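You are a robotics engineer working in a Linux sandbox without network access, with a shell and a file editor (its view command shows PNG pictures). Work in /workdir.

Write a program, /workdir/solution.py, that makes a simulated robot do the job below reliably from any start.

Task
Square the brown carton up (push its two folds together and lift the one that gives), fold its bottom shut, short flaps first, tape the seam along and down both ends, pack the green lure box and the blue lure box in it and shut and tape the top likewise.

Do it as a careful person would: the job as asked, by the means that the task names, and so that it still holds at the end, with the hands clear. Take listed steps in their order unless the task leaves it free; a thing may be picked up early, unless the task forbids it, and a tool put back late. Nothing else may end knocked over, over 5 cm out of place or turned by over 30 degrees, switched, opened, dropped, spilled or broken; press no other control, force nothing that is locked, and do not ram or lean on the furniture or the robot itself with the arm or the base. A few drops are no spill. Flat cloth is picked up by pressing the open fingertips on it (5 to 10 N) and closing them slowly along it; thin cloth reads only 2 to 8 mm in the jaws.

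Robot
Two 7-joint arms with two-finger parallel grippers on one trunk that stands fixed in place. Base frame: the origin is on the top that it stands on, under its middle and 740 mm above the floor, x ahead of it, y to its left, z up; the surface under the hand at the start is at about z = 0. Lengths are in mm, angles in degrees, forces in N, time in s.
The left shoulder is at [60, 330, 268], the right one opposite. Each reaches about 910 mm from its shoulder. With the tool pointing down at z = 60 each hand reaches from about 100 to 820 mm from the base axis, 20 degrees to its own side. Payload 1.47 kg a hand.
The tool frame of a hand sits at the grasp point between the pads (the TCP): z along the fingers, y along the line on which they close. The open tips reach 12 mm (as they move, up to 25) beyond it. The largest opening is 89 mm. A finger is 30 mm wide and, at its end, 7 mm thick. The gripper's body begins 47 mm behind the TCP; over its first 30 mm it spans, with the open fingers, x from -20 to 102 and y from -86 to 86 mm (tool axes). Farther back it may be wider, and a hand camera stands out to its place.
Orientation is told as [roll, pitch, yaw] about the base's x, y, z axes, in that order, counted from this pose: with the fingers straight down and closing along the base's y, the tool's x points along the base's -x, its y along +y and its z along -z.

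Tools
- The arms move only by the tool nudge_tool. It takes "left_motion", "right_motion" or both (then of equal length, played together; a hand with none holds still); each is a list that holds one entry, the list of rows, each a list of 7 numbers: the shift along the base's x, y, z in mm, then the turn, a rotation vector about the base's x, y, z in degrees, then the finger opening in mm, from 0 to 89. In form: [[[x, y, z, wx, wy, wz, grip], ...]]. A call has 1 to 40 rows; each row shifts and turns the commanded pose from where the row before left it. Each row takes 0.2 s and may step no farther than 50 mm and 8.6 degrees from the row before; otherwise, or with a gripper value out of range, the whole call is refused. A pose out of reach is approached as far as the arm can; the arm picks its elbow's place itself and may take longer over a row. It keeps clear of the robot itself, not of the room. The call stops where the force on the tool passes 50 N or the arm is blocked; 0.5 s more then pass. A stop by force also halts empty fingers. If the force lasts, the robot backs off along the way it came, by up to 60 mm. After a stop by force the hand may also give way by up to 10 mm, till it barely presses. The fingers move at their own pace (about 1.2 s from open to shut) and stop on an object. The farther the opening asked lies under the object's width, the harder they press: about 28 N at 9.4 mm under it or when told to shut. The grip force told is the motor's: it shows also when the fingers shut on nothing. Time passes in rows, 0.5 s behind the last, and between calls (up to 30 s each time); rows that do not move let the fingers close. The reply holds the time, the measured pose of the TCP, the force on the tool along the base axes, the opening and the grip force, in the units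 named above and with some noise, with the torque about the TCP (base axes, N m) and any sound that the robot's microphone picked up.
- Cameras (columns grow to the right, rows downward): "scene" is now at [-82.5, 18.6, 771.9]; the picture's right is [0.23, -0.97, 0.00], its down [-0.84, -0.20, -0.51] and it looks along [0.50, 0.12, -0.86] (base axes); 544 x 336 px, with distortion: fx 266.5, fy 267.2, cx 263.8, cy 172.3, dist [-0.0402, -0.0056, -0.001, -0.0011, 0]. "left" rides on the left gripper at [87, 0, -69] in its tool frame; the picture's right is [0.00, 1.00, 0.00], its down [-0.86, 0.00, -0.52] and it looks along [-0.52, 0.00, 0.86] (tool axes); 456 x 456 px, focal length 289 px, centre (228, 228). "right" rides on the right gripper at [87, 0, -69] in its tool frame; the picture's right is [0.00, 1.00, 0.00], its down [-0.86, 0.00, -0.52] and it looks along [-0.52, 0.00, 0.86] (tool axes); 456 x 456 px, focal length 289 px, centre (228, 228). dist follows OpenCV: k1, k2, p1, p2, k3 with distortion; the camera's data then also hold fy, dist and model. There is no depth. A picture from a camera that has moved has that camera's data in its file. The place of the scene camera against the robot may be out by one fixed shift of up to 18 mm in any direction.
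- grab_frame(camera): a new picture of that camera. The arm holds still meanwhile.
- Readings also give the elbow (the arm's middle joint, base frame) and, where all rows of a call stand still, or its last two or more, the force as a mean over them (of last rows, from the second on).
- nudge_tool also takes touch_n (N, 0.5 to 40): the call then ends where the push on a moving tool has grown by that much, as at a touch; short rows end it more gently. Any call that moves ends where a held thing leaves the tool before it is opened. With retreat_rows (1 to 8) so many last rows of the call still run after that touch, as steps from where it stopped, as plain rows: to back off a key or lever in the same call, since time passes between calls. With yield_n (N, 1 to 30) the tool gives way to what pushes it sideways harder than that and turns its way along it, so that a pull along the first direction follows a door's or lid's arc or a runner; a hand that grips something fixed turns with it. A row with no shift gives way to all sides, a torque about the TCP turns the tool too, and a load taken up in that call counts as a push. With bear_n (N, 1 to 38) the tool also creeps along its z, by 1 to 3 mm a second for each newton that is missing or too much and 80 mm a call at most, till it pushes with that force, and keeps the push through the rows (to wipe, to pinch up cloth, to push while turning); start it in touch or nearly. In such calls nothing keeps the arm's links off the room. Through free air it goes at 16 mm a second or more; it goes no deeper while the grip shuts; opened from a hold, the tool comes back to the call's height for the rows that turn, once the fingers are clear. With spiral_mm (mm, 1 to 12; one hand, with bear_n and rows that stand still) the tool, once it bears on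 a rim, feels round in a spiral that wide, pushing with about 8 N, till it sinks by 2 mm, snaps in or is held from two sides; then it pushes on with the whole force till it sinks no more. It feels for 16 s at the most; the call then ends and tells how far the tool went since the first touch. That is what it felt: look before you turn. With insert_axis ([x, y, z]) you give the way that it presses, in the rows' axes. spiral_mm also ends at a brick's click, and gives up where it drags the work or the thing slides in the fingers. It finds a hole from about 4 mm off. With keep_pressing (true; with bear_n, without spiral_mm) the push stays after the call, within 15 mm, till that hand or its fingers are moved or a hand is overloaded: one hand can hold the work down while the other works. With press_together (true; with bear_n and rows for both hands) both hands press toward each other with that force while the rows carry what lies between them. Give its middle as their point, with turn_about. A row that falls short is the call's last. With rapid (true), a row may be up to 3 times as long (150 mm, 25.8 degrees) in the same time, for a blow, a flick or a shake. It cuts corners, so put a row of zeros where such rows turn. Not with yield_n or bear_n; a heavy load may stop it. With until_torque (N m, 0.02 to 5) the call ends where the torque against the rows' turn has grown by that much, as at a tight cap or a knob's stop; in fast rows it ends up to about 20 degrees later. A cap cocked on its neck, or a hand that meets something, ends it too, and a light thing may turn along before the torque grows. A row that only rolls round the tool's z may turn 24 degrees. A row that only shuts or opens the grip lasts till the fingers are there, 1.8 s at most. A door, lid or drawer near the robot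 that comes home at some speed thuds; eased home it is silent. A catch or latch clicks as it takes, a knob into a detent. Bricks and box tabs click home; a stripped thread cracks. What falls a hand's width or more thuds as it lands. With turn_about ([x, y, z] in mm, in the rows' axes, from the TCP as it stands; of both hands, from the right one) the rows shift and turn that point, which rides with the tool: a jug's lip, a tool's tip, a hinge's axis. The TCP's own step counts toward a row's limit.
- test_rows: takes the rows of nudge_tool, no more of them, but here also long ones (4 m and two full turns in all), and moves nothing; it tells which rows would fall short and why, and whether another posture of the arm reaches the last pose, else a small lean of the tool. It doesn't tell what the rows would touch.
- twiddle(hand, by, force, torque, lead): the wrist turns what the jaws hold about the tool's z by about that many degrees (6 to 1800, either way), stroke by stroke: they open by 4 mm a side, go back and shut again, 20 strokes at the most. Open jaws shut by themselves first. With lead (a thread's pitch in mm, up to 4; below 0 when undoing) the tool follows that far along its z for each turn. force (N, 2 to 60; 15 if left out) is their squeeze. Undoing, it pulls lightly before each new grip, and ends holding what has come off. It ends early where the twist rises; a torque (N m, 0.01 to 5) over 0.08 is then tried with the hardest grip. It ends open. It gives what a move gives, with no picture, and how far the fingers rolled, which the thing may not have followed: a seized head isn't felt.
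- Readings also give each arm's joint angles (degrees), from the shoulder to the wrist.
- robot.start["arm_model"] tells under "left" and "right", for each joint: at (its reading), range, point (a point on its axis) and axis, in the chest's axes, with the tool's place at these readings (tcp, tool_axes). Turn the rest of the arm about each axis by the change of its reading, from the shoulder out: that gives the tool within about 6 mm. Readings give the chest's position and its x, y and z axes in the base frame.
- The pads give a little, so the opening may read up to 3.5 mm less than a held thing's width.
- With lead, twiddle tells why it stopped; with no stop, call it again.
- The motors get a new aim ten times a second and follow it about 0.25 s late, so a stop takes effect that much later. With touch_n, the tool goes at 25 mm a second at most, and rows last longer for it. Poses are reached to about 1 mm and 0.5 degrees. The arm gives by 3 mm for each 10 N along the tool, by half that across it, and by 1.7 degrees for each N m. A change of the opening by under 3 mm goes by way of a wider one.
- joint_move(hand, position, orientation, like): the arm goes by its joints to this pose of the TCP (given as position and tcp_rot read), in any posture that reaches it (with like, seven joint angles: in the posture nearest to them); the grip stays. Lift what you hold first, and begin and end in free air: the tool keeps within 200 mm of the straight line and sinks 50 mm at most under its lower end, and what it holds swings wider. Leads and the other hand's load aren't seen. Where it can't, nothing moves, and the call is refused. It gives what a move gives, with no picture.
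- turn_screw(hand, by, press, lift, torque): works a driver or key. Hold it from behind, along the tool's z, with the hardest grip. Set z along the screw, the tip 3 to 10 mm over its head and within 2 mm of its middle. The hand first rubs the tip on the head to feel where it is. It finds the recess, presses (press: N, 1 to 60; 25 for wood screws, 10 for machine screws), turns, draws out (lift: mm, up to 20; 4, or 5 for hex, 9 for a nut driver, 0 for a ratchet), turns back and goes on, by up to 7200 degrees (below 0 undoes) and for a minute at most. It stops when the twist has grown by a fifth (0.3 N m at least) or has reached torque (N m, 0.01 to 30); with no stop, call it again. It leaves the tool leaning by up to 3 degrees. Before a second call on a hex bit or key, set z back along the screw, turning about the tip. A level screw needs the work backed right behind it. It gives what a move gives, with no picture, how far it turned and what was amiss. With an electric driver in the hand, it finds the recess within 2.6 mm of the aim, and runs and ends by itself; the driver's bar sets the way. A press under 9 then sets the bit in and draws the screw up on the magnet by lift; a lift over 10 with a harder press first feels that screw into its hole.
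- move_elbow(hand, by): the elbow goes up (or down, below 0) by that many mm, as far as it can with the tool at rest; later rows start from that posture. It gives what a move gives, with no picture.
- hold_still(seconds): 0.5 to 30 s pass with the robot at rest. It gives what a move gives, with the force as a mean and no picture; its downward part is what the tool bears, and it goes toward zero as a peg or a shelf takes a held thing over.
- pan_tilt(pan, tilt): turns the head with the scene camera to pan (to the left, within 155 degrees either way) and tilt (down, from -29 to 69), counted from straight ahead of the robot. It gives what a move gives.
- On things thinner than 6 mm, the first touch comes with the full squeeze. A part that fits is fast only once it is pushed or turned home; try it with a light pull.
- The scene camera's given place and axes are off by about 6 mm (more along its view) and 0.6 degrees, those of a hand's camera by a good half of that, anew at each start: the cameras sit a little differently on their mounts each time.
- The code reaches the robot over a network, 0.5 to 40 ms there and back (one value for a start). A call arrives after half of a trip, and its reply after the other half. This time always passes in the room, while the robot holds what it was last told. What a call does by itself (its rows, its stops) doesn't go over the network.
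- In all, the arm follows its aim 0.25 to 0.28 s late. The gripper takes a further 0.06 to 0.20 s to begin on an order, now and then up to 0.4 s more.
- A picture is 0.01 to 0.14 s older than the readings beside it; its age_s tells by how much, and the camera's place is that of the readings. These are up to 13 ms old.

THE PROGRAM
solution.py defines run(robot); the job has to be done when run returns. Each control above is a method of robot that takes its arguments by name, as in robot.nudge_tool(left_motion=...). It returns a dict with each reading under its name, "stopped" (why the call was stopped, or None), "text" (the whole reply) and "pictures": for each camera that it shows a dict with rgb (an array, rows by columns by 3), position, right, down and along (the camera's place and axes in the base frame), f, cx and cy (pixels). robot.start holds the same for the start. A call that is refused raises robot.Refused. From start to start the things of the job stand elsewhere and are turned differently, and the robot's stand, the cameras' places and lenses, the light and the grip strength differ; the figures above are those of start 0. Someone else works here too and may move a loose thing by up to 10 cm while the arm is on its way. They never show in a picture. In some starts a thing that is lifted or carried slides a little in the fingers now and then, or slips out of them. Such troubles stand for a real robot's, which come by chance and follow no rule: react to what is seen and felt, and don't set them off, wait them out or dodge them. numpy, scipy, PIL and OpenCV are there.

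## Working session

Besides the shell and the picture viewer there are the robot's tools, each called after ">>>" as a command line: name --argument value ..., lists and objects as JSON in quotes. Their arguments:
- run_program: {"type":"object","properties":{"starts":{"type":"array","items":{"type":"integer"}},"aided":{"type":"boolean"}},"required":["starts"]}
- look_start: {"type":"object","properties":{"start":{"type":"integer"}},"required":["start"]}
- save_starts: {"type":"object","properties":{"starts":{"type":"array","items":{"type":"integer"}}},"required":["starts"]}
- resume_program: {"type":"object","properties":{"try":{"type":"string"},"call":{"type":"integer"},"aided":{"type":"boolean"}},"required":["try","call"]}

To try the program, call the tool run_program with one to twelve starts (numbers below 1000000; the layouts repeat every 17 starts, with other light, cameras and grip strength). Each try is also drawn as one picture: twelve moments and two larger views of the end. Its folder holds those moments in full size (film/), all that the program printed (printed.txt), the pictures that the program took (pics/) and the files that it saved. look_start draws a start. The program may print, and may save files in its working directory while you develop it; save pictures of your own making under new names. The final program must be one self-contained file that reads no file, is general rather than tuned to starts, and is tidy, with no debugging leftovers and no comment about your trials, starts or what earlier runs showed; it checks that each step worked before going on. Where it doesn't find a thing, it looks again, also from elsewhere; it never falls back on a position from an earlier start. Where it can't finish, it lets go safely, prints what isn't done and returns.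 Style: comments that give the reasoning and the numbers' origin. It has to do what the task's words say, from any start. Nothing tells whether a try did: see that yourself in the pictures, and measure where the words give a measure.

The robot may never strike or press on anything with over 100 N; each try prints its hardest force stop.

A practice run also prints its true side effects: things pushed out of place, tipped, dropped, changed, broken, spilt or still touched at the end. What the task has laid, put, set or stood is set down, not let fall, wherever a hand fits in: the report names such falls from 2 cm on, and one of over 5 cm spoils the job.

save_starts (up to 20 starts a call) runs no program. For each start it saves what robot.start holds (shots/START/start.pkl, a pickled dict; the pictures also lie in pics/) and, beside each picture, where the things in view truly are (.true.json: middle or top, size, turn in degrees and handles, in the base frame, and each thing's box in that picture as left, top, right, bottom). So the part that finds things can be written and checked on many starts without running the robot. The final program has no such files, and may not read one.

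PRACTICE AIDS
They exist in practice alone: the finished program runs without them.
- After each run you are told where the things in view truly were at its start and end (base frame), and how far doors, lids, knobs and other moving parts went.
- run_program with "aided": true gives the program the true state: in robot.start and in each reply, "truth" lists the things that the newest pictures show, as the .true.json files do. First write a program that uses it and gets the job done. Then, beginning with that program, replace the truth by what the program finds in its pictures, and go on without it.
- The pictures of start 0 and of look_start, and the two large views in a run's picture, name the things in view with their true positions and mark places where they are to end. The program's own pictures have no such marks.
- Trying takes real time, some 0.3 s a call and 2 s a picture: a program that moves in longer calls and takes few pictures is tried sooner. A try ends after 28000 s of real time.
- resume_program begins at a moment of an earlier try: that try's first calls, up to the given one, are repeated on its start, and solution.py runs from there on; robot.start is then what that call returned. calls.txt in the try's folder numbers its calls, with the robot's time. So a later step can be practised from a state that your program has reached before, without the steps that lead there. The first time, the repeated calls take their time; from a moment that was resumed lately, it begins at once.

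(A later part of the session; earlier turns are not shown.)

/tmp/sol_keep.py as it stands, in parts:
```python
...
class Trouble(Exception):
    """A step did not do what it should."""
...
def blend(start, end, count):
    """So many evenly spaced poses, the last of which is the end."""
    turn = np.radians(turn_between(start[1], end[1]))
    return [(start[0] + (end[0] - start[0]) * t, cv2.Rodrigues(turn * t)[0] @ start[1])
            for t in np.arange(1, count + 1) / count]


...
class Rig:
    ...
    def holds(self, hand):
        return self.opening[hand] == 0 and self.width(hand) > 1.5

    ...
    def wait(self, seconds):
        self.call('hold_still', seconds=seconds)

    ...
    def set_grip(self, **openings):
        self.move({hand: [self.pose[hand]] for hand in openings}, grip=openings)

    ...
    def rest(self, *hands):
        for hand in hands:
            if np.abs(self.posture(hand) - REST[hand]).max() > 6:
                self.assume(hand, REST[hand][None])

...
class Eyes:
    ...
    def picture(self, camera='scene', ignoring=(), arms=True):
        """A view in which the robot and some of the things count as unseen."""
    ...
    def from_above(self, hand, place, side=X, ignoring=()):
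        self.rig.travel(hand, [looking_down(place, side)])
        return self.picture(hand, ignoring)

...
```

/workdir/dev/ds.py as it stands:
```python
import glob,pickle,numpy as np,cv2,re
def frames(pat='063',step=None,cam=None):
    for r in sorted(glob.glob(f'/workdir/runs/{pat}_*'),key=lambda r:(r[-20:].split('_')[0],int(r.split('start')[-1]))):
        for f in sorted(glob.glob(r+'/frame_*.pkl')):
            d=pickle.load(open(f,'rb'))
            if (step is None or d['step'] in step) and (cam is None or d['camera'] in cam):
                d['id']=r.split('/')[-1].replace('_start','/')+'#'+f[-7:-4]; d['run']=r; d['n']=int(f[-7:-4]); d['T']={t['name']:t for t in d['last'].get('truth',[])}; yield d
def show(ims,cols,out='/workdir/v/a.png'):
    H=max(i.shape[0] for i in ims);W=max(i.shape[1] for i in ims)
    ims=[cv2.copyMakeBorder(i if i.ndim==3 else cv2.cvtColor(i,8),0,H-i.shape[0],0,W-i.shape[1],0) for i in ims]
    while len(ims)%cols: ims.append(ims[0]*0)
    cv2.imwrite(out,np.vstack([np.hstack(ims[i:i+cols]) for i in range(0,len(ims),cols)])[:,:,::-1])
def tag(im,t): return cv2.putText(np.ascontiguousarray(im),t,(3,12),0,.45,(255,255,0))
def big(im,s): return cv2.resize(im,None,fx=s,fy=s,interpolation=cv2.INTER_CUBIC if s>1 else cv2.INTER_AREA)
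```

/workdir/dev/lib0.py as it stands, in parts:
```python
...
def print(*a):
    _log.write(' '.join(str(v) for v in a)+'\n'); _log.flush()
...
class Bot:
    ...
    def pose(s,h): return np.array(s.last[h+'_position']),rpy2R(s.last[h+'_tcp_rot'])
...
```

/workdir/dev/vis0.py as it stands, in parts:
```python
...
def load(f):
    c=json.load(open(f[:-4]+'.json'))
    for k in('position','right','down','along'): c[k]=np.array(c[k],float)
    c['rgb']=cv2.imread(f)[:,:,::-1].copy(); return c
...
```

```bash
cd /workdir/dev; cat > h_drop.py <<'E'

# practice only: after the bottom is folded, let the gun go at a chosen moment of the taping
_mv=Rig.move; _DR={'n':0,'done':False}
_gun_at=Job.gun_at
def _which(): return int(abs(_JOB[0].gun_home[0][0]*100))%len(_SPOTS)
_SPOTS=[((-ROLLER_OUT-80,70-TAIL,40),.55),((ROLLER_OUT+4,18,80),.9),((-190,80,45),.5),((-ROLLER_OUT-80,70-TAIL,40),.55),((-ROLLER_OUT-110,110,40),.8),((-100,60,45),.9)]
def _ga(self,carton,*st):
    p=_gun_at(self,carton,*st)
    if np.allclose(st,_SPOTS[_which()][0]): _DR['pose']=p
    return p
Job.gun_at=_ga
def _move(self,paths,*a,**k):
    if not _DR['done'] and RIGHT in paths and 'pose' in _DR and self.holds(RIGHT):
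        hit=[i for i,p in enumerate(paths[RIGHT]) if p is _DR['pose']]
        if hit:
            i=hit[0]; prev=paths[RIGHT][i-1] if i else self.pose[RIGHT]
            mid=blend(prev,paths[RIGHT][i],20)[int(_SPOTS[_which()][1]*20)-1]
            _DR['done']=True
            _mv(self,{RIGHT:paths[RIGHT][:i]+[mid]},*a,**k)
            self.load[RIGHT]=NO_LOAD; self.set_grip(right=60); self.wait(2); self.set_grip(right=0)
            raise Trouble(f'DROPPED at spot {_which()}')
    return _mv(self,paths,*a,**k)
Rig.move=_move
E
cat > h_stop.py <<'E'

# practice only: after a drop, look from everywhere and stop
_tape=Job.tape
def _tp(self,waist):
    if not _DR['done']: return _tape(self,waist)
    self.eyes.picture(); self.eyes.picture(RIGHT)
    for hand,place in LOOKOUTS:
        with contextlib.suppress(Trouble):
            self.eyes.from_above(hand,place); self.rig.rest(hand)
Job.tape=_tp
E
./b 0 6 0 h_drop.py h_stop.py
```

```text
ok
```

>>> run_program --starts '[63,64,65,66,67,68,69,70,71,72,73,74]' --aided true

```text
start 63: the program ran to its end; ended at 425 s after 210 calls; force stops 0; side effects: none; picture: runs/077_start63/film.png
truly, at the start (base frame, mm): green lure box middle [311.0, 236.0, 16.0], turned -118.0 degrees; brown carton inside top [129.0, -136.0, 79.0], turned -67.0 degrees; blue lure box middle [183.0, 260.0, 16.0], turned 107.0 degrees; carton leaflet middle [584.0, -159.0, 133.0], turned -89.0 degrees; red sock middle [437.0, 363.0, 22.0]; teal t-shirt middle [626.0, -580.0, 39.0]; shirt basket middle [622.0, -576.0, 35.0], turned -90.0 degrees; brown carton back top flap middle [297.0, -226.0, 11.0], turned to 0.0 degrees (shut 90.0, open 0.0); yellow wiping cloth middle [581.0, 176.0, 22.0]; blue wiping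 cloth middle [624.0, 318.0, 21.0]; washing basket middle [622.0, 264.0, 25.0], turned -90.0 degrees; brown carton back wall middle [222.0, -259.0, 11.0], turned to 178.0 degrees (shut 90.0, open 0.0); red sock middle [420.0, -670.0, 24.0]; red tape gun middle [177.0, -525.0, 29.0], turned 1.0 degrees; brown carton front top flap middle [237.0, -89.0, 2.0], turned to 0.0 degrees (shut 90.0, open 0.0)
truly, at the end (base frame, mm): brown carton middle [218.0, -30.0, 119.0], turned -92.0 degrees; green lure box middle [69.0, 121.0, 16.0], turned 0.0 degrees; brown carton inside top [295.0, -32.0, 156.0], turned -92.0 degrees; blue lure box middle [183.0, 260.0, 16.0], turned 107.0 degrees; red tape gun middle [342.0, 445.0, 26.0], turned -62.0 degrees; red sock middle [447.0, 397.0, 18.0]; red sock middle [420.0, -670.0, 24.0]; brown carton right wall middle [292.0, -144.0, 119.0], turned to 89.6 degrees (shut 90.0, open 0.0); brown carton right bottom flap middle [293.0, -106.0, 158.0], turned to 90.0 degrees (shut 90.0, open 0.0); brown carton left wall middle [298.0, 79.0, 119.0], turned to 89.6 degrees (shut 90.0, open 0.0); teal t-shirt middle [626.0, -580.0, 39.0]; brown carton left bottom flap middle [297.0, 41.0, 158.0], turned to 90.0 degrees (shut 90.0, open 0.0); shirt basket middle [622.0, -576.0, 35.0], turned -90.0 degrees
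truly, parts that move: brown carton back top flap turns from 90 (shut) to 0 (open) degrees: 0 at the start, 0 to 3.3 on the way, 0.6 at the end; brown carton back wall turns from 90 (shut) to 0 (open) degrees: 178 at the start, 48.1 to 178 on the way, 90.4 at the end; brown carton front top flap turns from 90 (shut) to 0 (open) degrees: 0 at the start, -0.7 to 2 on the way, 1.7 at the end; brown carton left top flap turns from 90 (shut) to 0 (open) degrees: 0 at the start, -0.2 to 0.4 on the way, -0.2 at the end; brown carton left wall turns from 90 (shut) to 0 (open) degrees: 2 at the start, 2 to 131.9 on the way, 89.6 at the end; brown carton back bottom flap turns from 90 (shut) to 0 (open) degrees: 0 at the start, -1.2 to 90.3 on the way, 90.1 at the end; brown carton front bottom flap turns from 90 (shut) to 0 (open) degrees: 0 at the start, 0 to 90.3 on the way, 90.3 at the end; brown carton left bottom flap turns from 90 (shut) to 0 (open) degrees: 0 at the start, -5.9 to 146.9 on the way, 90 at the end
Could not tape the bottom: DROPPED at spot 1.
The carton is packed and taped.

start 64: the program ran to its end; ended at 447 s after 230 calls; force stops 0; side effects: none; picture: runs/077_start64/film.png
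truly, at the start (base frame, mm): green lure box middle [299.0, 163.0, 16.0], turned 111.0 degrees; brown carton inside top [121.0, -77.0, 79.0], turned -73.0 degrees; blue lure box middle [111.0, 149.0, 16.0], turned -171.0 degrees; carton leaflet middle [583.0, -216.0, 133.0], turned -82.0 degrees; red sock middle [437.0, 313.0, 22.0]; yellow wiping cloth middle [581.0, 126.0, 22.0]; brown carton back top flap middle [279.0, -184.0, 11.0], turned to 0.0 degrees (shut 90.0, open 0.0); blue wiping cloth middle [623.0, 269.0, 21.0]; washing basket middle [622.0, 214.0, 25.0], turned -90.0 degrees; brown carton front top flap middle [234.0, -41.0, 2.0], turned to 0.0 degrees (shut 90.0, open 0.0); brown carton back wall middle [202.0, -208.0, 11.0], turned to 178.0 degrees (shut 90.0, open 0.0); brown carton left top flap middle [220.0, -9.0, 8.0], turned to 0.0 degrees (shut 90.0, open 0.0); brown carton left wall middle [146.0, -32.0, 8.0], turned to 2.0 degrees (shut 90.0, open 0.0); brown carton back bottom flap middle [124.0, -233.0, 11.0], turned to 0.0 degrees (shut 90.0, open 0.0)
truly, at the end (base frame, mm): brown carton middle [236.0, -29.0, 119.0], turned -94.0 degrees; green lure box middle [267.0, 314.0, 16.0], turned -179.0 degrees; brown carton inside top [313.0, -34.0, 156.0], turned -94.0 degrees; blue lure box middle [117.0, 125.0, 16.0], turned -120.0 degrees; red sock middle [437.0, 313.0, 22.0]; red tape gun middle [223.0, -270.0, 29.0], turned -77.0 degrees; brown carton right wall middle [306.0, -145.0, 119.0], turned to 90.3 degrees (shut 90.0, open 0.0); red sock middle [421.0, -720.0, 24.0]; brown carton right bottom flap middle [308.0, -107.0, 158.0], turned to 90.0 degrees (shut 90.0, open 0.0); brown carton left wall middle [320.0, 78.0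, 119.0], turned to 90.3 degrees (shut 90.0, open 0.0); carton leaflet middle [583.0, -216.0, 133.0], turned -82.0 degrees; brown carton left bottom flap middle [318.0, 40.0, 158.0], turned to 90.0 degrees (shut 90.0, open 0.0); teal t-shirt middle [626.0, -629.0, 39.0]
truly, parts that move: brown carton back top flap turns from 90 (shut) to 0 (open) degrees: 0 at the start, 0 to 4.2 on the way, 0.7 at the end; brown carton front top flap turns from 90 (shut) to 0 (open) degrees: 0 at the start, -2.5 to 1.9 on the way, 1.9 at the end; brown carton back wall turns from 90 (shut) to 0 (open) degrees: 178 at the start, 45.6 to 178 on the way, 89.7 at the end; brown carton left top flap turns from 90 (shut) to 0 (open) degrees: 0 at the start, 0 to 0.4 on the way, 0.3 at the end; brown carton left wall turns from 90 (shut) to 0 (open) degrees: 2 at the start, 2 to 134.4 on the way, 90.3 at the end; brown carton back bottom flap turns from 90 (shut) to 0 (open) degrees: 0 at the start, -1.1 to 90.3 on the way, 90.3 at the end; brown carton right top flap turns from 90 (shut) to 0 (open) degrees: -0 at the start, -0 to -0 on the way, -0 at the end; brown carton right wall turns from 90 (shut) to 0 (open) degrees: 2 at the start, 2 to 134.4 on the way, 90.3 at the end
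Could not tape the bottom: DROPPED at spot 5.
The carton is packed and taped.

start 65: the program ran to its end; ended at 430 s after 217 calls; force stops 0; side effects: none; picture: runs/077_start65/film.png
truly, at the start (base frame, mm): green lure box middle [220.0, 101.0, 16.0], turned -159.0 degrees; brown carton inside top [92.0, -118.0, 79.0], turned -103.0 degrees; blue lure box middle [290.0, 314.0, 16.0], turned -31.0 degrees; carton leaflet middle [589.0, -159.0, 133.0], turned -94.0 degrees; red sock middle [437.0, 363.0, 22.0]; yellow wiping cloth middle [581.0, 176.0, 22.0]; washing basket middle [622.0, 264.0, 25.0], turned -90.0 degrees; blue wiping cloth middle [623.0, 319.0, 21.0]; brown carton left top flap middle [211.0, -110.0, 8.0], turned to 0.0 degrees (shut 90.0, open 0.0); brown carton front top flap middle [207.0, -145.0, 2.0], turned to 0.0 degrees (shut 90.0, open 0.0); brown carton back top flap middle [174.0, -291.0, 11.0], turned to 0.0 degrees (shut 90.0, open 0.0); brown carton left wall middle [136.0, -92.0, 8.0], turned to 2.0 degrees (shut 90.0, open 0.0)
truly, at the end (base frame, mm): brown carton middle [224.0, -30.0, 119.0], turned -91.0 degrees; green lure box middle [72.0, 121.0, 16.0], turned -180.0 degrees; brown carton inside top [301.0, -32.0, 156.0], turned -91.0 degrees; blue lure box middle [261.0, 316.0, 16.0], turned 0.0 degrees; red sock middle [437.0, 363.0, 22.0]; red tape gun middle [308.0, -218.0, 87.0], turned -89.0 degrees; red sock middle [421.0, -670.0, 24.0]; brown carton right wall middle [299.0, -144.0, 119.0], turned to 89.7 degrees (shut 90.0, open 0.0); brown carton right bottom flap middle [300.0, -106.0, 158.0], turned to 90.4 degrees (shut 90.0, open 0.0); brown carton left wall middle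 [304.0, 79.0, 119.0], turned to 89.7 degrees (shut 90.0, open 0.0); teal t-shirt middle [626.0, -579.0, 39.0]; brown carton left bottom flap middle [303.0, 41.0, 158.0], turned to 90.3 degrees (shut 90.0, open 0.0); shirt basket middle [622.0, -576.0, 35.0], turned -90.0 degrees
truly, parts that move: brown carton left top flap turns from 90 (shut) to 0 (open) degrees: 0 at the start, 0 to 0.4 on the way, 0.3 at the end; brown carton front top flap turns from 90 (shut) to 0 (open) degrees: 0 at the start, -2.8 to 1.3 on the way, 0.2 at the end; brown carton back top flap turns from 90 (shut) to 0 (open) degrees: 0 at the start, -0.1 to 4.4 on the way, 1.3 at the end; brown carton left wall turns from 90 (shut) to 0 (open) degrees: 2 at the start, 2 to 130.9 on the way, 89.7 at the end; brown carton right top flap turns from 90 (shut) to 0 (open) degrees: -0 at the start, -0 to -0 on the way, -0 at the end; brown carton left bottom flap turns from 90 (shut) to 0 (open) degrees: 0 at the start, -5.9 to 145.5 on the way, 90.3 at the end; brown carton front bottom flap turns from 90 (shut) to 0 (open) degrees: 0 at the start, 0 to 90.3 on the way, 90.3 at the end; brown carton back wall turns from 90 (shut) to 0 (open) degrees: 178 at the start, 49.1 to 178 on the way, 90.3 at the end
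Could not tape the bottom: DROPPED at spot 2.
The carton is packed and taped.

start 66: the program ran to its end; ended at 435 s after 218 calls; force stops 0; side effects: none; picture: runs/077_start66/film.png
truly, at the start (base frame, mm): green lure box middle [254.0, 130.0, 16.0], turned 178.0 degrees; brown carton inside top [122.0, -149.0, 79.0], turned -98.0 degrees; blue lure box middle [240.0, 268.0, 16.0], turned 136.0 degrees; brown carton left top flap middle [240.0, -131.0, 8.0], turned to 0.0 degrees (shut 90.0, open 0.0); carton leaflet middle [610.0, -163.0, 133.0], turned -94.0 degrees; brown carton front top flap middle [239.0, -167.0, 2.0], turned to 0.0 degrees (shut 90.0, open 0.0); yellow wiping cloth middle [581.0, 176.0, 22.0]; brown carton left wall middle [164.0, -120.0, 8.0], turned to 2.0 degrees (shut 90.0, open 0.0); brown carton back top flap middle [217.0, -315.0, 11.0], turned to 0.0 degrees (shut 90.0, open 0.0); red sock middle [437.0, 363.0, 22.0]; brown carton back wall middle [136.0, -303.0, 11.0], turned to 178.0 degrees (shut 90.0, open 0.0); washing basket middle [622.0, 264.0, 25.0], turned -90.0 degrees; brown carton left bottom flap middle [87.0, -109.0, 8.0], turned to 0.0 degrees (shut 90.0, open 0.0); brown carton front bottom flap middle [78.0, -143.0, 2.0], turned to 0.0 degrees (shut 90.0, open 0.0); blue wiping cloth middle [623.0, 319.0, 21.0]
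truly, at the end (base frame, mm): brown carton middle [224.0, -29.0, 119.0], turned -91.0 degrees; green lure box middle [143.0, 133.0, 16.0], turned -120.0 degrees; brown carton inside top [301.0, -31.0, 156.0], turned -91.0 degrees; blue lure box middle [269.0, 315.0, 16.0], turned 180.0 degrees; red sock middle [437.0, 363.0, 22.0]; red tape gun middle [329.0, -243.0, 87.0], turned -132.0 degrees; red sock middle [421.0, -670.0, 24.0]; brown carton right wall middle [299.0, -143.0, 119.0], turned to 89.7 degrees (shut 90.0, open 0.0); brown carton right bottom flap middle [300.0, -105.0, 158.0], turned to 90.2 degrees (shut 90.0, open 0.0); brown carton left wall middle [303.0, 81.0, 119.0], turned to 89.7 degrees (shut 90.0, open 0.0); teal t-shirt middle [626.0, -579.0, 39.0]; brown carton left bottom flap middle [302.0, 43.0, 158.0], turned to 90.1 degrees (shut 90.0, open 0.0); shirt basket middle [622.0, -576.0, 35.0], turned -90.0 degrees
truly, parts that move: brown carton left top flap turns from 90 (shut) to 0 (open) degrees: 0 at the start, 0 to 0.4 on the way, 0.3 at the end; brown carton front top flap turns from 90 (shut) to 0 (open) degrees: 0 at the start, -1.5 to 1.1 on the way, 1 at the end; brown carton left wall turns from 90 (shut) to 0 (open) degrees: 2 at the start, 2 to 131 on the way, 89.7 at the end; brown carton back top flap turns from 90 (shut) to 0 (open) degrees: 0 at the start, 0 to 2.6 on the way, 0.2 at the end; brown carton back wall turns from 90 (shut) to 0 (open) degrees: 178 at the start, 49 to 178 on the way, 90.3 at the end; brown carton left bottom flap turns from 90 (shut) to 0 (open) degrees: 0 at the start, -5.9 to 146.6 on the way, 90.1 at the end; brown carton front bottom flap turns from 90 (shut) to 0 (open) degrees: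 0 at the start, 0 to 90.3 on the way, 90.3 at the end; brown carton back bottom flap turns from 90 (shut) to 0 (open) degrees: 0 at the start, -1.2 to 90.3 on the way, 90.3 at the end
Could not tape the bottom: DROPPED at spot 2.
The carton is packed and taped.

start 67: the program ran to its end; ended at 498 s after 252 calls; force stops 0; side effects: none; picture: runs/077_start67/film.png
truly, at the start (base frame, mm): green lure box middle [129.0, 113.0, 16.0], turned -36.0 degrees; brown carton inside top [117.0, -91.0, 79.0], turned -107.0 degrees; blue lure box middle [299.0, 316.0, 16.0], turned -98.0 degrees; carton leaflet middle [556.0, -166.0, 133.0], turned -92.0 degrees; red sock middle [437.0, 363.0, 22.0]; brown carton left top flap middle [237.0, -92.0, 8.0], turned to 0.0 degrees (shut 90.0, open 0.0); yellow wiping cloth middle [581.0, 176.0, 22.0]; brown carton front top flap middle [230.0, -126.0, 2.0], turned to 0.0 degrees (shut 90.0, open 0.0); washing basket middle [622.0, 264.0, 25.0], turned -90.0 degrees; blue wiping cloth middle [624.0, 318.0, 21.0]; brown carton left wall middle [163.0, -69.0, 8.0], turned to 2.0 degrees (shut 90.0, open 0.0); brown carton back top flap middle [186.0, -270.0, 11.0], turned to 0.0 degrees (shut 90.0, open 0.0); brown carton back wall middle [108.0, -245.0, 11.0], turned to 178.0 degrees (shut 90.0, open 0.0)
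truly, at the end (base frame, mm): brown carton middle [219.0, -29.0, 119.0], turned -91.0 degrees; green lure box middle [84.0, 135.0, 16.0], turned 0.0 degrees; brown carton inside top [295.0, -30.0, 156.0], turned -91.0 degrees; blue lure box middle [264.0, 314.0, 16.0], turned -150.0 degrees; red sock middle [437.0, 363.0, 22.0]; red tape gun middle [327.0, -225.0, 87.0], turned -92.0 degrees; red sock middle [420.0, -670.0, 24.0]; brown carton right wall middle [293.0, -142.0, 119.0], turned to 90.0 degrees (shut 90.0, open 0.0); brown carton right bottom flap middle [294.0, -104.0, 158.0], turned to 90.0 degrees (shut 90.0, open 0.0); brown carton left wall middle [298.0, 82.0, 119.0], turned to 90.0 degrees (shut 90.0, open 0.0); teal t-shirt middle [626.0, -580.0, 39.0]; brown carton left bottom flap middle [297.0, 43.0, 158.0], turned to 90.0 degrees (shut 90.0, open 0.0); shirt basket middle [622.0, -576.0, 35.0], turned -90.0 degrees
truly, parts that move: brown carton left top flap turns from 90 (shut) to 0 (open) degrees: 0 at the start, 0 to 0.4 on the way, 0.3 at the end; brown carton front top flap turns from 90 (shut) to 0 (open) degrees: 0 at the start, -1.4 to 1.9 on the way, 1.9 at the end; brown carton left wall turns from 90 (shut) to 0 (open) degrees: 2 at the start, 2 to 130.1 on the way, 90 at the end; brown carton back top flap turns from 90 (shut) to 0 (open) degrees: 0 at the start, -0.2 to 3 on the way, 0.7 at the end; brown carton back wall turns from 90 (shut) to 0 (open) degrees: 178 at the start, 49.9 to 178 on the way, 90 at the end; brown carton right top flap turns from 90 (shut) to 0 (open) degrees: -0 at the start, -0 to -0 on the way, -0 at the end; brown carton left bottom flap turns from 90 (shut) to 0 (open) degrees: 0 at the start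, -6.1 to 144.7 on the way, 90 at the end; brown carton front bottom flap turns from 90 (shut) to 0 (open) degrees: 0 at the start, 0 to 90.3 on the way, 90.3 at the end
Could not tape the bottom: DROPPED at spot 3.
The carton is packed and taped.

start 68: the program ran to its end; ended at 462 s after 228 calls; force stops 0; side effects: none; picture: runs/077_start68/film.png
truly, at the start (base frame, mm): green lure box middle [296.0, 145.0, 16.0], turned 12.0 degrees; brown carton inside top [203.0, -73.0, 79.0], turned -3.0 degrees; blue lure box middle [223.0, 287.0, 16.0], turned 149.0 degrees; red sock middle [437.0, 363.0, 22.0]; carton leaflet middle [585.0, -163.0, 133.0], turned -86.0 degrees; blue wiping cloth middle [624.0, 318.0, 21.0]; yellow wiping cloth middle [581.0, 176.0, 22.0]; washing basket middle [622.0, 264.0, 25.0], turned -90.0 degrees; brown carton back bottom flap middle [350.0, -125.0, 11.0], turned to 0.0 degrees (shut 90.0, open 0.0); red tape gun middle [189.0, -512.0, 29.0], turned 12.0 degrees; brown carton back top flap middle [358.0, 38.0, 11.0], turned to 0.0 degrees (shut 90.0, open 0.0); teal t-shirt middle [626.0, -580.0, 39.0]; brown carton back wall middle [354.0, -43.0, 11.0], turned to 178.0 degrees (shut 90.0, open 0.0); shirt basket middle [622.0, -576.0, 35.0], turned -90.0 degrees; brown carton front bottom flap middle [200.0, -117.0, 2.0], turned to 0.0 degrees (shut 90.0, open 0.0); red sock middle [420.0, -670.0, 24.0]
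truly, at the end (base frame, mm): brown carton middle [215.0, -29.0, 119.0], turned -91.0 degrees; green lure box middle [169.0, 195.0, 16.0], turned 0.0 degrees; brown carton inside top [292.0, -30.0, 156.0], turned -91.0 degrees; blue lure box middle [260.0, 314.0, 16.0], turned -180.0 degrees; red tape gun middle [335.0, -279.0, 87.0], turned -87.0 degrees; red sock middle [437.0, 363.0, 22.0]; red sock middle [420.0, -670.0, 24.0]; brown carton right wall middle [290.0, -141.0, 119.0], turned to 90.4 degrees (shut 90.0, open 0.0); brown carton left wall middle [293.0, 82.0, 119.0], turned to 90.4 degrees (shut 90.0, open 0.0); brown carton right bottom flap middle [290.0, -103.0, 158.0], turned to 90.0 degrees (shut 90.0, open 0.0); teal t-shirt middle [626.0, -580.0, 39.0]; brown carton left bottom flap middle [293.0, 44.0, 158.0], turned to 90.0 degrees (shut 90.0, open 0.0); shirt basket middle [622.0, -576.0, 35.0], turned -90.0 degrees
truly, parts that move: brown carton back bottom flap turns from 90 (shut) to 0 (open) degrees: 0 at the start, -1.3 to 90.5 on the way, 90.3 at the end; brown carton back top flap turns from 90 (shut) to 0 (open) degrees: 0 at the start, -0.3 to 3.6 on the way, 0 at the end; brown carton back wall turns from 90 (shut) to 0 (open) degrees: 178 at the start, 48.5 to 178 on the way, 89.6 at the end; brown carton front bottom flap turns from 90 (shut) to 0 (open) degrees: 0 at the start, 0 to 90.3 on the way, 90.3 at the end; brown carton left bottom flap turns from 90 (shut) to 0 (open) degrees: 0 at the start, -5.8 to 146.8 on the way, 90 at the end; brown carton left wall turns from 90 (shut) to 0 (open) degrees: 2 at the start, 2 to 131.5 on the way, 90.4 at the end; brown carton right bottom flap turns from 90 (shut) to 0 (open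) degrees: -0 at the start, -1.3 to 146.9 on the way, 90 at the end; brown carton left top flap turns from 90 (shut) to 0 (open) degrees: 0 at the start, 0 to 0.3 on the way, -0 at the end
Could not tape the bottom: DROPPED at spot 5.
The carton is packed and taped.

start 69: the program ran to its end; ended at 424 s after 209 calls; force stops 0; side effects: none; picture: runs/077_start69/film.png
truly, at the start (base frame, mm): green lure box middle [79.0, 181.0, 16.0], turned 120.0 degrees; brown carton inside top [190.0, -74.0, 79.0], turned -63.0 degrees; blue lure box middle [270.0, 210.0, 16.0], turned -160.0 degrees; red sock middle [437.0, 363.0, 22.0]; blue wiping cloth middle [624.0, 318.0, 21.0]; carton leaflet middle [569.0, -143.0, 133.0], turned -90.0 degrees; brown carton right top flap middle [377.0, -186.0, 4.0], turned to -0.0 degrees (shut 90.0, open 0.0); washing basket middle [622.0, 264.0, 25.0], turned -90.0 degrees; brown carton right wall middle [308.0, -221.0, 4.0], turned to 2.0 degrees (shut 90.0, open 0.0); brown carton back top flap middle [364.0, -153.0, 11.0], turned to 0.0 degrees (shut 90.0, open 0.0); yellow wiping cloth middle [581.0, 176.0, 22.0]; brown carton back wall middle [292.0, -190.0, 11.0], turned to 178.0 degrees (shut 90.0, open 0.0); brown carton back bottom flap middle [220.0, -227.0, 11.0], turned to 0.0 degrees (shut 90.0, open 0.0); red tape gun middle [214.0, -524.0, 29.0], turned 13.0 degrees; teal t-shirt middle [626.0, -580.0, 39.0]; shirt basket middle [622.0, -576.0, 35.0], turned -90.0 degrees
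truly, at the end (base frame, mm): brown carton middle [218.0, -27.0, 119.0], turned -92.0 degrees; green lure box middle [79.0, 181.0, 16.0], turned 120.0 degrees; brown carton inside top [295.0, -30.0, 156.0], turned -92.0 degrees; blue lure box middle [262.0, 313.0, 16.0], turned -150.0 degrees; red sock middle [437.0, 363.0, 22.0]; red tape gun middle [266.0, -258.0, 81.0], turned -74.0 degrees; red sock middle [420.0, -670.0, 24.0]; brown carton right wall middle [290.0, -141.0, 119.0], turned to 90.1 degrees (shut 90.0, open 0.0); brown carton left wall middle [299.0, 82.0, 119.0], turned to 90.1 degrees (shut 90.0, open 0.0); brown carton right bottom flap middle [292.0, -103.0, 158.0], turned to 90.0 degrees (shut 90.0, open 0.0); teal t-shirt middle [626.0, -580.0, 39.0]; brown carton left bottom flap middle [298.0, 44.0, 158.0], turned to 90.0 degrees (shut 90.0, open 0.0); shirt basket middle [622.0, -576.0, 35.0], turned -90.0 degrees
truly, parts that move: brown carton right top flap turns from 90 (shut) to 0 (open) degrees: -0 at the start, -0 to -0 on the way, -0 at the end; brown carton right wall turns from 90 (shut) to 0 (open) degrees: 2 at the start, 2 to 131.6 on the way, 90.1 at the end; brown carton back top flap turns from 90 (shut) to 0 (open) degrees: 0 at the start, 0 to 3.4 on the way, 0.7 at the end; brown carton back wall turns from 90 (shut) to 0 (open) degrees: 178 at the start, 48.4 to 178 on the way, 89.9 at the end; brown carton back bottom flap turns from 90 (shut) to 0 (open) degrees: 0 at the start, 0 to 90.3 on the way, 90.3 at the end; brown carton front top flap turns from 90 (shut) to 0 (open) degrees: 0 at the start, -2 to 1.8 on the way, 1.8 at the end; brown carton front bottom flap turns from 90 (shut) to 0 (open) degrees: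 0 at the start, 0 to 90.3 on the way, 90.3 at the end; brown carton right bottom flap turns from 90 (shut) to 0 (open) degrees: -0 at the start, -1.7 to 147.9 on the way, 90 at the end
Could not tape the bottom: DROPPED at spot 5.
The carton is packed and taped.

start 70: the program ran to its end; ended at 510 s after 264 calls; force stops 0; side effects: none; picture: runs/077_start70/film.png
truly, at the start (base frame, mm): green lure box middle [273.0, 93.0, 16.0], turned -157.0 degrees; brown carton inside top [87.0, -77.0, 79.0], turned -90.0 degrees; blue lure box middle [276.0, 251.0, 16.0], turned -31.0 degrees; carton leaflet middle [620.0, -151.0, 133.0], turned -90.0 degrees; red sock middle [437.0, 363.0, 22.0]; yellow wiping cloth middle [581.0, 176.0, 22.0]; washing basket middle [622.0, 264.0, 25.0], turned -90.0 degrees; blue wiping cloth middle [624.0, 318.0, 21.0]; brown carton front top flap middle [206.0, -77.0, 2.0], turned to 0.0 degrees (shut 90.0, open 0.0); brown carton back top flap middle [206.0, -227.0, 11.0], turned to 0.0 degrees (shut 90.0, open 0.0); brown carton left top flap middle [202.0, -42.0, 8.0], turned to 0.0 degrees (shut 90.0, open 0.0); brown carton left wall middle [124.0, -42.0, 8.0], turned to 2.0 degrees (shut 90.0, open 0.0); brown carton back wall middle [124.0, -227.0, 11.0], turned to 178.0 degrees (shut 90.0, open 0.0)
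truly, at the end (base frame, mm): brown carton middle [216.0, -28.0, 119.0], turned -92.0 degrees; green lure box middle [156.0, 162.0, 16.0], turned -150.0 degrees; brown carton inside top [293.0, -30.0, 156.0], turned -92.0 degrees; blue lure box middle [269.0, 316.0, 16.0], turned 0.0 degrees; red sock middle [437.0, 363.0, 22.0]; red sock middle [420.0, -670.0, 24.0]; red tape gun middle [174.0, -315.0, 29.0], turned -62.0 degrees; brown carton right wall middle [290.0, -142.0, 119.0], turned to 89.9 degrees (shut 90.0, open 0.0); brown carton left wall middle [296.0, 81.0, 119.0], turned to 89.9 degrees (shut 90.0, open 0.0); brown carton right bottom flap middle [291.0, -104.0, 158.0], turned to 90.0 degrees (shut 90.0, open 0.0); teal t-shirt middle [626.0, -580.0, 39.0]; brown carton left bottom flap middle [295.0, 43.0, 158.0], turned to 90.0 degrees (shut 90.0, open 0.0); shirt basket middle [622.0, -576.0, 35.0], turned -90.0 degrees
truly, parts that move: brown carton front top flap turns from 90 (shut) to 0 (open) degrees: 0 at the start, -2.8 to 1.7 on the way, 1.7 at the end; brown carton back top flap turns from 90 (shut) to 0 (open) degrees: 0 at the start, 0 to 4.3 on the way, 0.4 at the end; brown carton left top flap turns from 90 (shut) to 0 (open) degrees: 0 at the start, 0 to 0.4 on the way, 0.3 at the end; brown carton left wall turns from 90 (shut) to 0 (open) degrees: 2 at the start, 2 to 131.3 on the way, 89.9 at the end; brown carton back wall turns from 90 (shut) to 0 (open) degrees: 178 at the start, 48.7 to 178 on the way, 90.1 at the end; brown carton right top flap turns from 90 (shut) to 0 (open) degrees: -0 at the start, -0 to -0 on the way, -0 at the end; brown carton left bottom flap turns from 90 (shut) to 0 (open) degrees: 0 at the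 start, -6.1 to 145.8 on the way, 90 at the end; brown carton front bottom flap turns from 90 (shut) to 0 (open) degrees: 0 at the start, 0 to 90.3 on the way, 90.3 at the end
Could not slide the carton into place and set the head camera: stopped in row 5 (right hand): the held thing left the tool; the commanded pose is now the measured one.
Could not tape the bottom: DROPPED at spot 4.
The carton is packed and taped.

start 71: the program ran to its end; ended at 465 s after 238 calls; force stops 0; side effects: none; picture: runs/077_start71/film.png
truly, at the start (base frame, mm): green lure box middle [201.0, 44.0, 16.0], turned -157.0 degrees; brown carton inside top [87.0, -140.0, 79.0], turned -102.0 degrees; blue lure box middle [188.0, 212.0, 16.0], turned 109.0 degrees; carton leaflet middle [550.0, -220.0, 133.0], turned -93.0 degrees; yellow wiping cloth middle [581.0, 126.0, 22.0]; brown carton back top flap middle [172.0, -312.0, 11.0], turned to 0.0 degrees (shut 90.0, open 0.0); brown carton front top flap middle [203.0, -165.0, 2.0], turned to 0.0 degrees (shut 90.0, open 0.0); red tape gun middle [239.0, -555.0, 29.0], turned 17.0 degrees; brown carton left top flap middle [206.0, -130.0, 8.0], turned to 0.0 degrees (shut 90.0, open 0.0); red sock middle [437.0, 313.0, 22.0]; washing basket middle [622.0, 214.0, 25.0], turned -90.0 degrees; brown carton left wall middle [130.0, -114.0, 8.0], turned to 2.0 degrees (shut 90.0, open 0.0); brown carton back wall middle [92.0, -295.0, 11.0], turned to 178.0 degrees (shut 90.0, open 0.0); blue wiping cloth middle [623.0, 269.0, 21.0]; teal t-shirt middle [626.0, -629.0, 39.0]
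truly, at the end (base frame, mm): brown carton middle [219.0, -28.0, 119.0], turned -91.0 degrees; green lure box middle [82.0, 120.0, 16.0], turned 180.0 degrees; brown carton inside top [295.0, -29.0, 156.0], turned -91.0 degrees; blue lure box middle [236.0, 244.0, 16.0], turned 90.0 degrees; red tape gun middle [398.0, -286.0, 27.0], turned -99.0 degrees; red sock middle [437.0, 313.0, 22.0]; red sock middle [421.0, -720.0, 24.0]; brown carton right wall middle [294.0, -139.0, 119.0], turned to 90.8 degrees (shut 90.0, open 0.0); brown carton left wall middle [296.0, 84.0, 119.0], turned to 90.8 degrees (shut 90.0, open 0.0); carton leaflet middle [550.0, -220.0, 133.0], turned -93.0 degrees; brown carton right bottom flap middle [294.0, -101.0, 158.0], turned to 90.0 degrees (shut 90.0, open 0.0); brown carton left bottom flap middle [297.0, 46.0, 158.0], turned to 90.0 degrees (shut 90.0, open 0.0); teal t-shirt middle [626.0, -629.0, 39.0]
truly, parts that move: brown carton back top flap turns from 90 (shut) to 0 (open) degrees: 0 at the start, 0 to 3.1 on the way, 0.5 at the end; brown carton front top flap turns from 90 (shut) to 0 (open) degrees: 0 at the start, -1.7 to 1.8 on the way, 1.8 at the end; brown carton left top flap turns from 90 (shut) to 0 (open) degrees: 0 at the start, 0 to 0.4 on the way, 0.3 at the end; brown carton left wall turns from 90 (shut) to 0 (open) degrees: 2 at the start, 2 to 131.6 on the way, 90.8 at the end; brown carton back wall turns from 90 (shut) to 0 (open) degrees: 178 at the start, 48.4 to 178 on the way, 89.2 at the end; brown carton left bottom flap turns from 90 (shut) to 0 (open) degrees: 0 at the start, -6.1 to 147.6 on the way, 90 at the end; brown carton front bottom flap turns from 90 (shut) to 0 (open) degrees: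 0 at the start, 0 to 90.4 on the way, 90.3 at the end; brown carton back bottom flap turns from 90 (shut) to 0 (open) degrees: 0 at the start, -1.2 to 90.4 on the way, 90.2 at the end
Could not tape the bottom: DROPPED at spot 5.
The carton is packed and taped.

start 72: the program ran to its end; ended at 459 s after 227 calls; force stops 0; side effects: none; picture: runs/077_start72/film.png
truly, at the start (base frame, mm): green lure box middle [215.0, 125.0, 16.0], turned -12.0 degrees; brown carton inside top [177.0, -76.0, 79.0], turned -80.0 degrees; blue lure box middle [106.0, 224.0, 16.0], turned 7.0 degrees; carton leaflet middle [551.0, -158.0, 133.0], turned -83.0 degrees; red sock middle [437.0, 363.0, 22.0]; brown carton back top flap middle [319.0, -203.0, 11.0], turned to 0.0 degrees (shut 90.0, open 0.0); blue wiping cloth middle [624.0, 318.0, 21.0]; yellow wiping cloth middle [581.0, 176.0, 22.0]; brown carton front top flap middle [294.0, -56.0, 2.0], turned to 0.0 degrees (shut 90.0, open 0.0); washing basket middle [622.0, 264.0, 25.0], turned -90.0 degrees; brown carton left top flap middle [284.0, -22.0, 8.0], turned to 0.0 degrees (shut 90.0, open 0.0); brown carton back wall middle [239.0, -217.0, 11.0], turned to 178.0 degrees (shut 90.0, open 0.0); brown carton left wall middle [208.0, -35.0, 8.0], turned to 2.0 degrees (shut 90.0, open 0.0); brown carton back bottom flap middle [159.0, -231.0, 11.0], turned to 0.0 degrees (shut 90.0, open 0.0); brown carton front bottom flap middle [133.0, -83.0, 2.0], turned to 0.0 degrees (shut 90.0, open 0.0); brown carton left bottom flap middle [131.0, -48.0, 8.0], turned to 0.0 degrees (shut 90.0, open 0.0)
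truly, at the end (base frame, mm): brown carton middle [224.0, -33.0, 119.0], turned -90.0 degrees; green lure box middle [69.0, 119.0, 16.0], turned 0.0 degrees; brown carton inside top [301.0, -33.0, 156.0], turned -90.0 degrees; blue lure box middle [106.0, 224.0, 16.0], turned 7.0 degrees; red tape gun middle [210.0, -405.0, 49.0], turned -63.0 degrees; red sock middle [437.0, 363.0, 22.0]; red sock middle [420.0, -670.0, 24.0]; brown carton right wall middle [302.0, -145.0, 119.0], turned to 89.7 degrees (shut 90.0, open 0.0); brown carton right bottom flap middle [301.0, -107.0, 158.0], turned to 90.0 degrees (shut 90.0, open 0.0); brown carton left wall middle [300.0, 79.0, 119.0], turned to 89.7 degrees (shut 90.0, open 0.0); teal t-shirt middle [626.0, -580.0, 39.0]; shirt basket middle [622.0, -576.0, 35.0], turned -90.0 degrees; brown carton left bottom flap middle [300.0, 41.0, 158.0], turned to 90.0 degrees (shut 90.0, open 0.0)
truly, parts that move: brown carton back top flap turns from 90 (shut) to 0 (open) degrees: 0 at the start, 0 to 3.1 on the way, 0.5 at the end; brown carton front top flap turns from 90 (shut) to 0 (open) degrees: 0 at the start, -1.5 to 1 on the way, 0.8 at the end; brown carton left top flap turns from 90 (shut) to 0 (open) degrees: 0 at the start, 0 to 0.4 on the way, 0.3 at the end; brown carton back wall turns from 90 (shut) to 0 (open) degrees: 178 at the start, 49.8 to 178 on the way, 90.3 at the end; brown carton left wall turns from 90 (shut) to 0 (open) degrees: 2 at the start, 2 to 130.2 on the way, 89.7 at the end; brown carton back bottom flap turns from 90 (shut) to 0 (open) degrees: 0 at the start, -1.2 to 90.3 on the way, 90 at the end; brown carton front bottom flap turns from 90 (shut) to 0 (open) degrees: 0 at the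 start, 0 to 90.3 on the way, 90.3 at the end; brown carton left bottom flap turns from 90 (shut) to 0 (open) degrees: 0 at the start, -5.9 to 146 on the way, 90 at the end
Could not tape the bottom: DROPPED at spot 0.
The carton is packed and taped.

start 73: the program ran to its end; ended at 403 s after 198 calls; force stops 0; side effects: none; picture: runs/077_start73/film.png
truly, at the start (base frame, mm): green lure box middle [280.0, 98.0, 16.0], turned 86.0 degrees; brown carton inside top [87.0, -77.0, 79.0], turned -90.0 degrees; blue lure box middle [240.0, 286.0, 16.0], turned -128.0 degrees; red sock middle [437.0, 363.0, 22.0]; carton leaflet middle [620.0, -151.0, 133.0], turned -90.0 degrees; yellow wiping cloth middle [581.0, 176.0, 22.0]; brown carton front top flap middle [206.0, -77.0, 2.0], turned to 0.0 degrees (shut 90.0, open 0.0); brown carton left top flap middle [202.0, -42.0, 8.0], turned to 0.0 degrees (shut 90.0, open 0.0); brown carton back top flap middle [206.0, -227.0, 11.0], turned to 0.0 degrees (shut 90.0, open 0.0); blue wiping cloth middle [624.0, 318.0, 21.0]; washing basket middle [622.0, 264.0, 25.0], turned -90.0 degrees; brown carton left wall middle [124.0, -42.0, 8.0], turned to 2.0 degrees (shut 90.0, open 0.0); brown carton back wall middle [124.0, -227.0, 11.0], turned to 178.0 degrees (shut 90.0, open 0.0)
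truly, at the end (base frame, mm): brown carton middle [220.0, -28.0, 119.0], turned -91.0 degrees; green lure box middle [81.0, 186.0, 16.0], turned 31.0 degrees; brown carton inside top [297.0, -29.0, 156.0], turned -91.0 degrees; blue lure box middle [240.0, 286.0, 16.0], turned -128.0 degrees; red sock middle [437.0, 363.0, 22.0]; red sock middle [420.0, -670.0, 24.0]; red tape gun middle [414.0, -257.0, 27.0], turned -143.0 degrees; brown carton right wall middle [296.0, -140.0, 119.0], turned to 90.7 degrees (shut 90.0, open 0.0); brown carton left wall middle [298.0, 84.0, 119.0], turned to 90.7 degrees (shut 90.0, open 0.0); brown carton right bottom flap middle [296.0, -102.0, 158.0], turned to 90.0 degrees (shut 90.0, open 0.0); teal t-shirt middle [626.0, -580.0, 39.0]; brown carton left bottom flap middle [298.0, 46.0, 158.0], turned to 90.0 degrees (shut 90.0, open 0.0); shirt basket middle [622.0, -576.0, 35.0], turned -90.0 degrees
truly, parts that move: brown carton front top flap turns from 90 (shut) to 0 (open) degrees: 0 at the start, -2.3 to 1.9 on the way, 1.9 at the end; brown carton left top flap turns from 90 (shut) to 0 (open) degrees: 0 at the start, 0 to 0.4 on the way, 0.3 at the end; brown carton back top flap turns from 90 (shut) to 0 (open) degrees: 0 at the start, 0 to 4.4 on the way, 0.6 at the end; brown carton left wall turns from 90 (shut) to 0 (open) degrees: 2 at the start, 2 to 131.6 on the way, 90.7 at the end; brown carton back wall turns from 90 (shut) to 0 (open) degrees: 178 at the start, 48.4 to 178 on the way, 89.3 at the end; brown carton right top flap turns from 90 (shut) to 0 (open) degrees: -0 at the start, -0 to -0 on the way, -0 at the end; brown carton left bottom flap turns from 90 (shut) to 0 (open) degrees: 0 at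 the start, -6 to 146.4 on the way, 90 at the end; brown carton front bottom flap turns from 90 (shut) to 0 (open) degrees: 0 at the start, 0 to 90.3 on the way, 90.3 at the end
Could not tape the bottom: DROPPED at spot 5.
The carton is packed and taped.

start 74: the program ran to its end; ended at 514 s after 259 calls; force stops 0; side effects: none; picture: runs/077_start74/film.png
truly, at the start (base frame, mm): green lure box middle [229.0, 78.0, 16.0], turned -177.0 degrees; brown carton inside top [194.0, -87.0, 79.0], turned -88.0 degrees; blue lure box middle [218.0, 293.0, 16.0], turned -147.0 degrees; carton leaflet middle [576.0, -157.0, 133.0], turned -81.0 degrees; red sock middle [437.0, 363.0, 22.0]; yellow wiping cloth middle [581.0, 176.0, 22.0]; blue wiping cloth middle [624.0, 318.0, 21.0]; washing basket middle [622.0, 264.0, 25.0], turned -90.0 degrees; brown carton back top flap middle [318.0, -232.0, 11.0], turned to 0.0 degrees (shut 90.0, open 0.0); brown carton front top flap middle [312.0, -82.0, 2.0], turned to 0.0 degrees (shut 90.0, open 0.0); brown carton left top flap middle [307.0, -47.0, 8.0], turned to 0.0 degrees (shut 90.0, open 0.0); brown carton back wall middle [237.0, -236.0, 11.0], turned to 178.0 degrees (shut 90.0, open 0.0); brown carton left wall middle [229.0, -51.0, 8.0], turned to 2.0 degrees (shut 90.0, open 0.0); brown carton back bottom flap middle [156.0, -239.0, 11.0], turned to 0.0 degrees (shut 90.0, open 0.0); brown carton left bottom flap middle [152.0, -54.0, 8.0], turned to 0.0 degrees (shut 90.0, open 0.0); brown carton front bottom flap middle [149.0, -89.0, 2.0], turned to 0.0 degrees (shut 90.0, open 0.0)
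truly, at the end (base frame, mm): brown carton middle [224.0, -33.0, 119.0], turned -91.0 degrees; green lure box middle [67.0, 105.0, 16.0], turned 179.0 degrees; brown carton inside top [300.0, -34.0, 156.0], turned -91.0 degrees; blue lure box middle [218.0, 293.0, 16.0], turned -147.0 degrees; red tape gun middle [347.0, -495.0, 29.0], turned 12.0 degrees; red sock middle [437.0, 363.0, 22.0]; red sock middle [420.0, -670.0, 24.0]; brown carton right wall middle [299.0, -146.0, 119.0], turned to 89.7 degrees (shut 90.0, open 0.0); brown carton right bottom flap middle [300.0, -108.0, 158.0], turned to 90.0 degrees (shut 90.0, open 0.0); brown carton left wall middle [302.0, 78.0, 119.0], turned to 89.7 degrees (shut 90.0, open 0.0); teal t-shirt middle [631.0, -580.0, 39.0]; brown carton left bottom flap middle [301.0, 39.0, 158.0], turned to 90.0 degrees (shut 90.0, open 0.0); shirt basket middle [626.0, -576.0, 35.0], turned -91.0 degrees
truly, parts that move: brown carton back top flap turns from 90 (shut) to 0 (open) degrees: 0 at the start, 0 to 3.9 on the way, 1.1 at the end; brown carton front top flap turns from 90 (shut) to 0 (open) degrees: 0 at the start, -2.1 to 1.3 on the way, 0.4 at the end; brown carton left top flap turns from 90 (shut) to 0 (open) degrees: 0 at the start, 0 to 0.4 on the way, 0.3 at the end; brown carton back wall turns from 90 (shut) to 0 (open) degrees: 178 at the start, 47.6 to 178 on the way, 90.3 at the end; brown carton left wall turns from 90 (shut) to 0 (open) degrees: 2 at the start, 2 to 132.3 on the way, 89.7 at the end; brown carton back bottom flap turns from 90 (shut) to 0 (open) degrees: 0 at the start, -1.3 to 90.3 on the way, 89.9 at the end; brown carton left bottom flap turns from 90 (shut) to 0 (open) degrees: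 0 at the start, -5.8 to 145.9 on the way, 90 at the end; brown carton front bottom flap turns from 90 (shut) to 0 (open) degrees: 0 at the start, 0 to 90.3 on the way, 90.3 at the end
Could not slide the carton into place and set the head camera: stopped in row 2 (left hand): the held thing left the tool; the commanded pose is now the measured one.
Could not tape the bottom: DROPPED at spot 0.
The carton is packed and taped.
```

```bash
cd /workdir/dev; python3 - <<'E'
from ds import *
ims=[];last={}
for d in frames('077',step=(6,)):
    if d['camera']=='scene': last[d['run']]=d
for r,d in last.items():
    t=[t for n,t in d['T'].items() if 'gun' in n]
    print(d['id'],t)
    ims.append(tag(big(np.clip(d['pic']['rgb'][50:300,110:500]*1.25,0,255).astype(np.uint8),1.2),d['id']))
show(ims,4)
E
```

```text
077/63#195 [{'name': 'red tape gun', 'centre': [342.0, 445.0, 26.0], 'size': [307.0, 125.0, 58.0], 'yaw': -62.0, 'tilt': 172, 'foot_top_z': [-25.0, 76.0], 'handles': [[313.0, 535.0, 14.0]]}]
077/64#214 [{'name': 'red tape gun', 'centre': [223.0, -270.0, 29.0], 'size': [307.0, 125.0, 58.0], 'yaw': -77.0, 'tilt': 0, 'foot_top_z': [0.0, 58.0], 'handles': [[185.0, -183.0, 29.0]]}]
077/65#201 [{'name': 'red tape gun', 'centre': [308.0, -218.0, 87.0], 'size': [307.0, 125.0, 58.0], 'yaw': -89.0, 'tilt': 90, 'foot_top_z': [-69.0, 243.0], 'handles': [[306.0, -169.0, 168.0]]}]
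077/66#202 [{'name': 'red tape gun', 'centre': [329.0, -243.0, 87.0], 'size': [307.0, 125.0, 58.0], 'yaw': -132.0, 'tilt': 90, 'foot_top_z': [-69.0, 243.0], 'handles': [[362.0, -206.0, 168.0]]}]
077/67#236 [{'name': 'red tape gun', 'centre': [327.0, -225.0, 87.0], 'size': [307.0, 125.0, 58.0], 'yaw': -92.0, 'tilt': 90, 'foot_top_z': [-69.0, 243.0], 'handles': [[329.0, -175.0, 168.0]]}]
077/68#212 [{'name': 'red tape gun', 'centre': [335.0, -279.0, 87.0], 'size': [307.0, 125.0, 58.0], 'yaw': -87.0, 'tilt': 90, 'foot_top_z': [-69.0, 243.0], 'handles': [[333.0, -230.0, 168.0]]}]
077/69#194 [{'name': 'red tape gun', 'centre': [266.0, -258.0, 81.0], 'size': [307.0, 125.0, 58.0], 'yaw': -74.0, 'tilt': 49, 'foot_top_z': [-56.0, 219.0], 'handles': [[234.0, -194.0, 143.0]]}]
077/70#247 [{'name': 'red tape gun', 'centre': [174.0, -315.0, 29.0], 'size': [307.0, 125.0, 58.0], 'yaw': -62.0, 'tilt': 0, 'foot_top_z': [0.0, 58.0], 'handles': [[115.0, -241.0, 29.0]]}]
077/71#222 [{'name': 'red tape gun', 'centre': [398.0, -286.0, 27.0], 'size': [307.0, 125.0, 58.0], 'yaw': -99.0, 'tilt': 176, 'foot_top_z': [-13.0, 68.0], 'handles': [[430.0, -197.0, 21.0]]}]
077/72#212 [{'name': 'red tape gun', 'centre': [210.0, -405.0, 49.0], 'size': [307.0, 125.0, 58.0], 'yaw': -63.0, 'tilt': 90, 'foot_top_z': [-64.0, 163.0], 'handles': [[167.0, -321.0, 32.0]]}]
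077/73#183 [{'name': 'red tape gun', 'centre': [414.0, -257.0, 27.0], 'size': [307.0, 125.0, 58.0], 'yaw': -143.0, 'tilt': 176, 'foot_top_z': [-13.0, 68.0], 'handles': [[498.0, -214.0, 21.0]]}]
077/74#244 [{'name': 'red tape gun', 'centre': [347.0, -495.0, 29.0], 'size': [307.0, 125.0, 58.0], 'yaw': 12.0, 'tilt': 0, 'foot_top_z': [0.0, 58.0], 'handles': [[259.0, -531.0, 29.0]]}]
```

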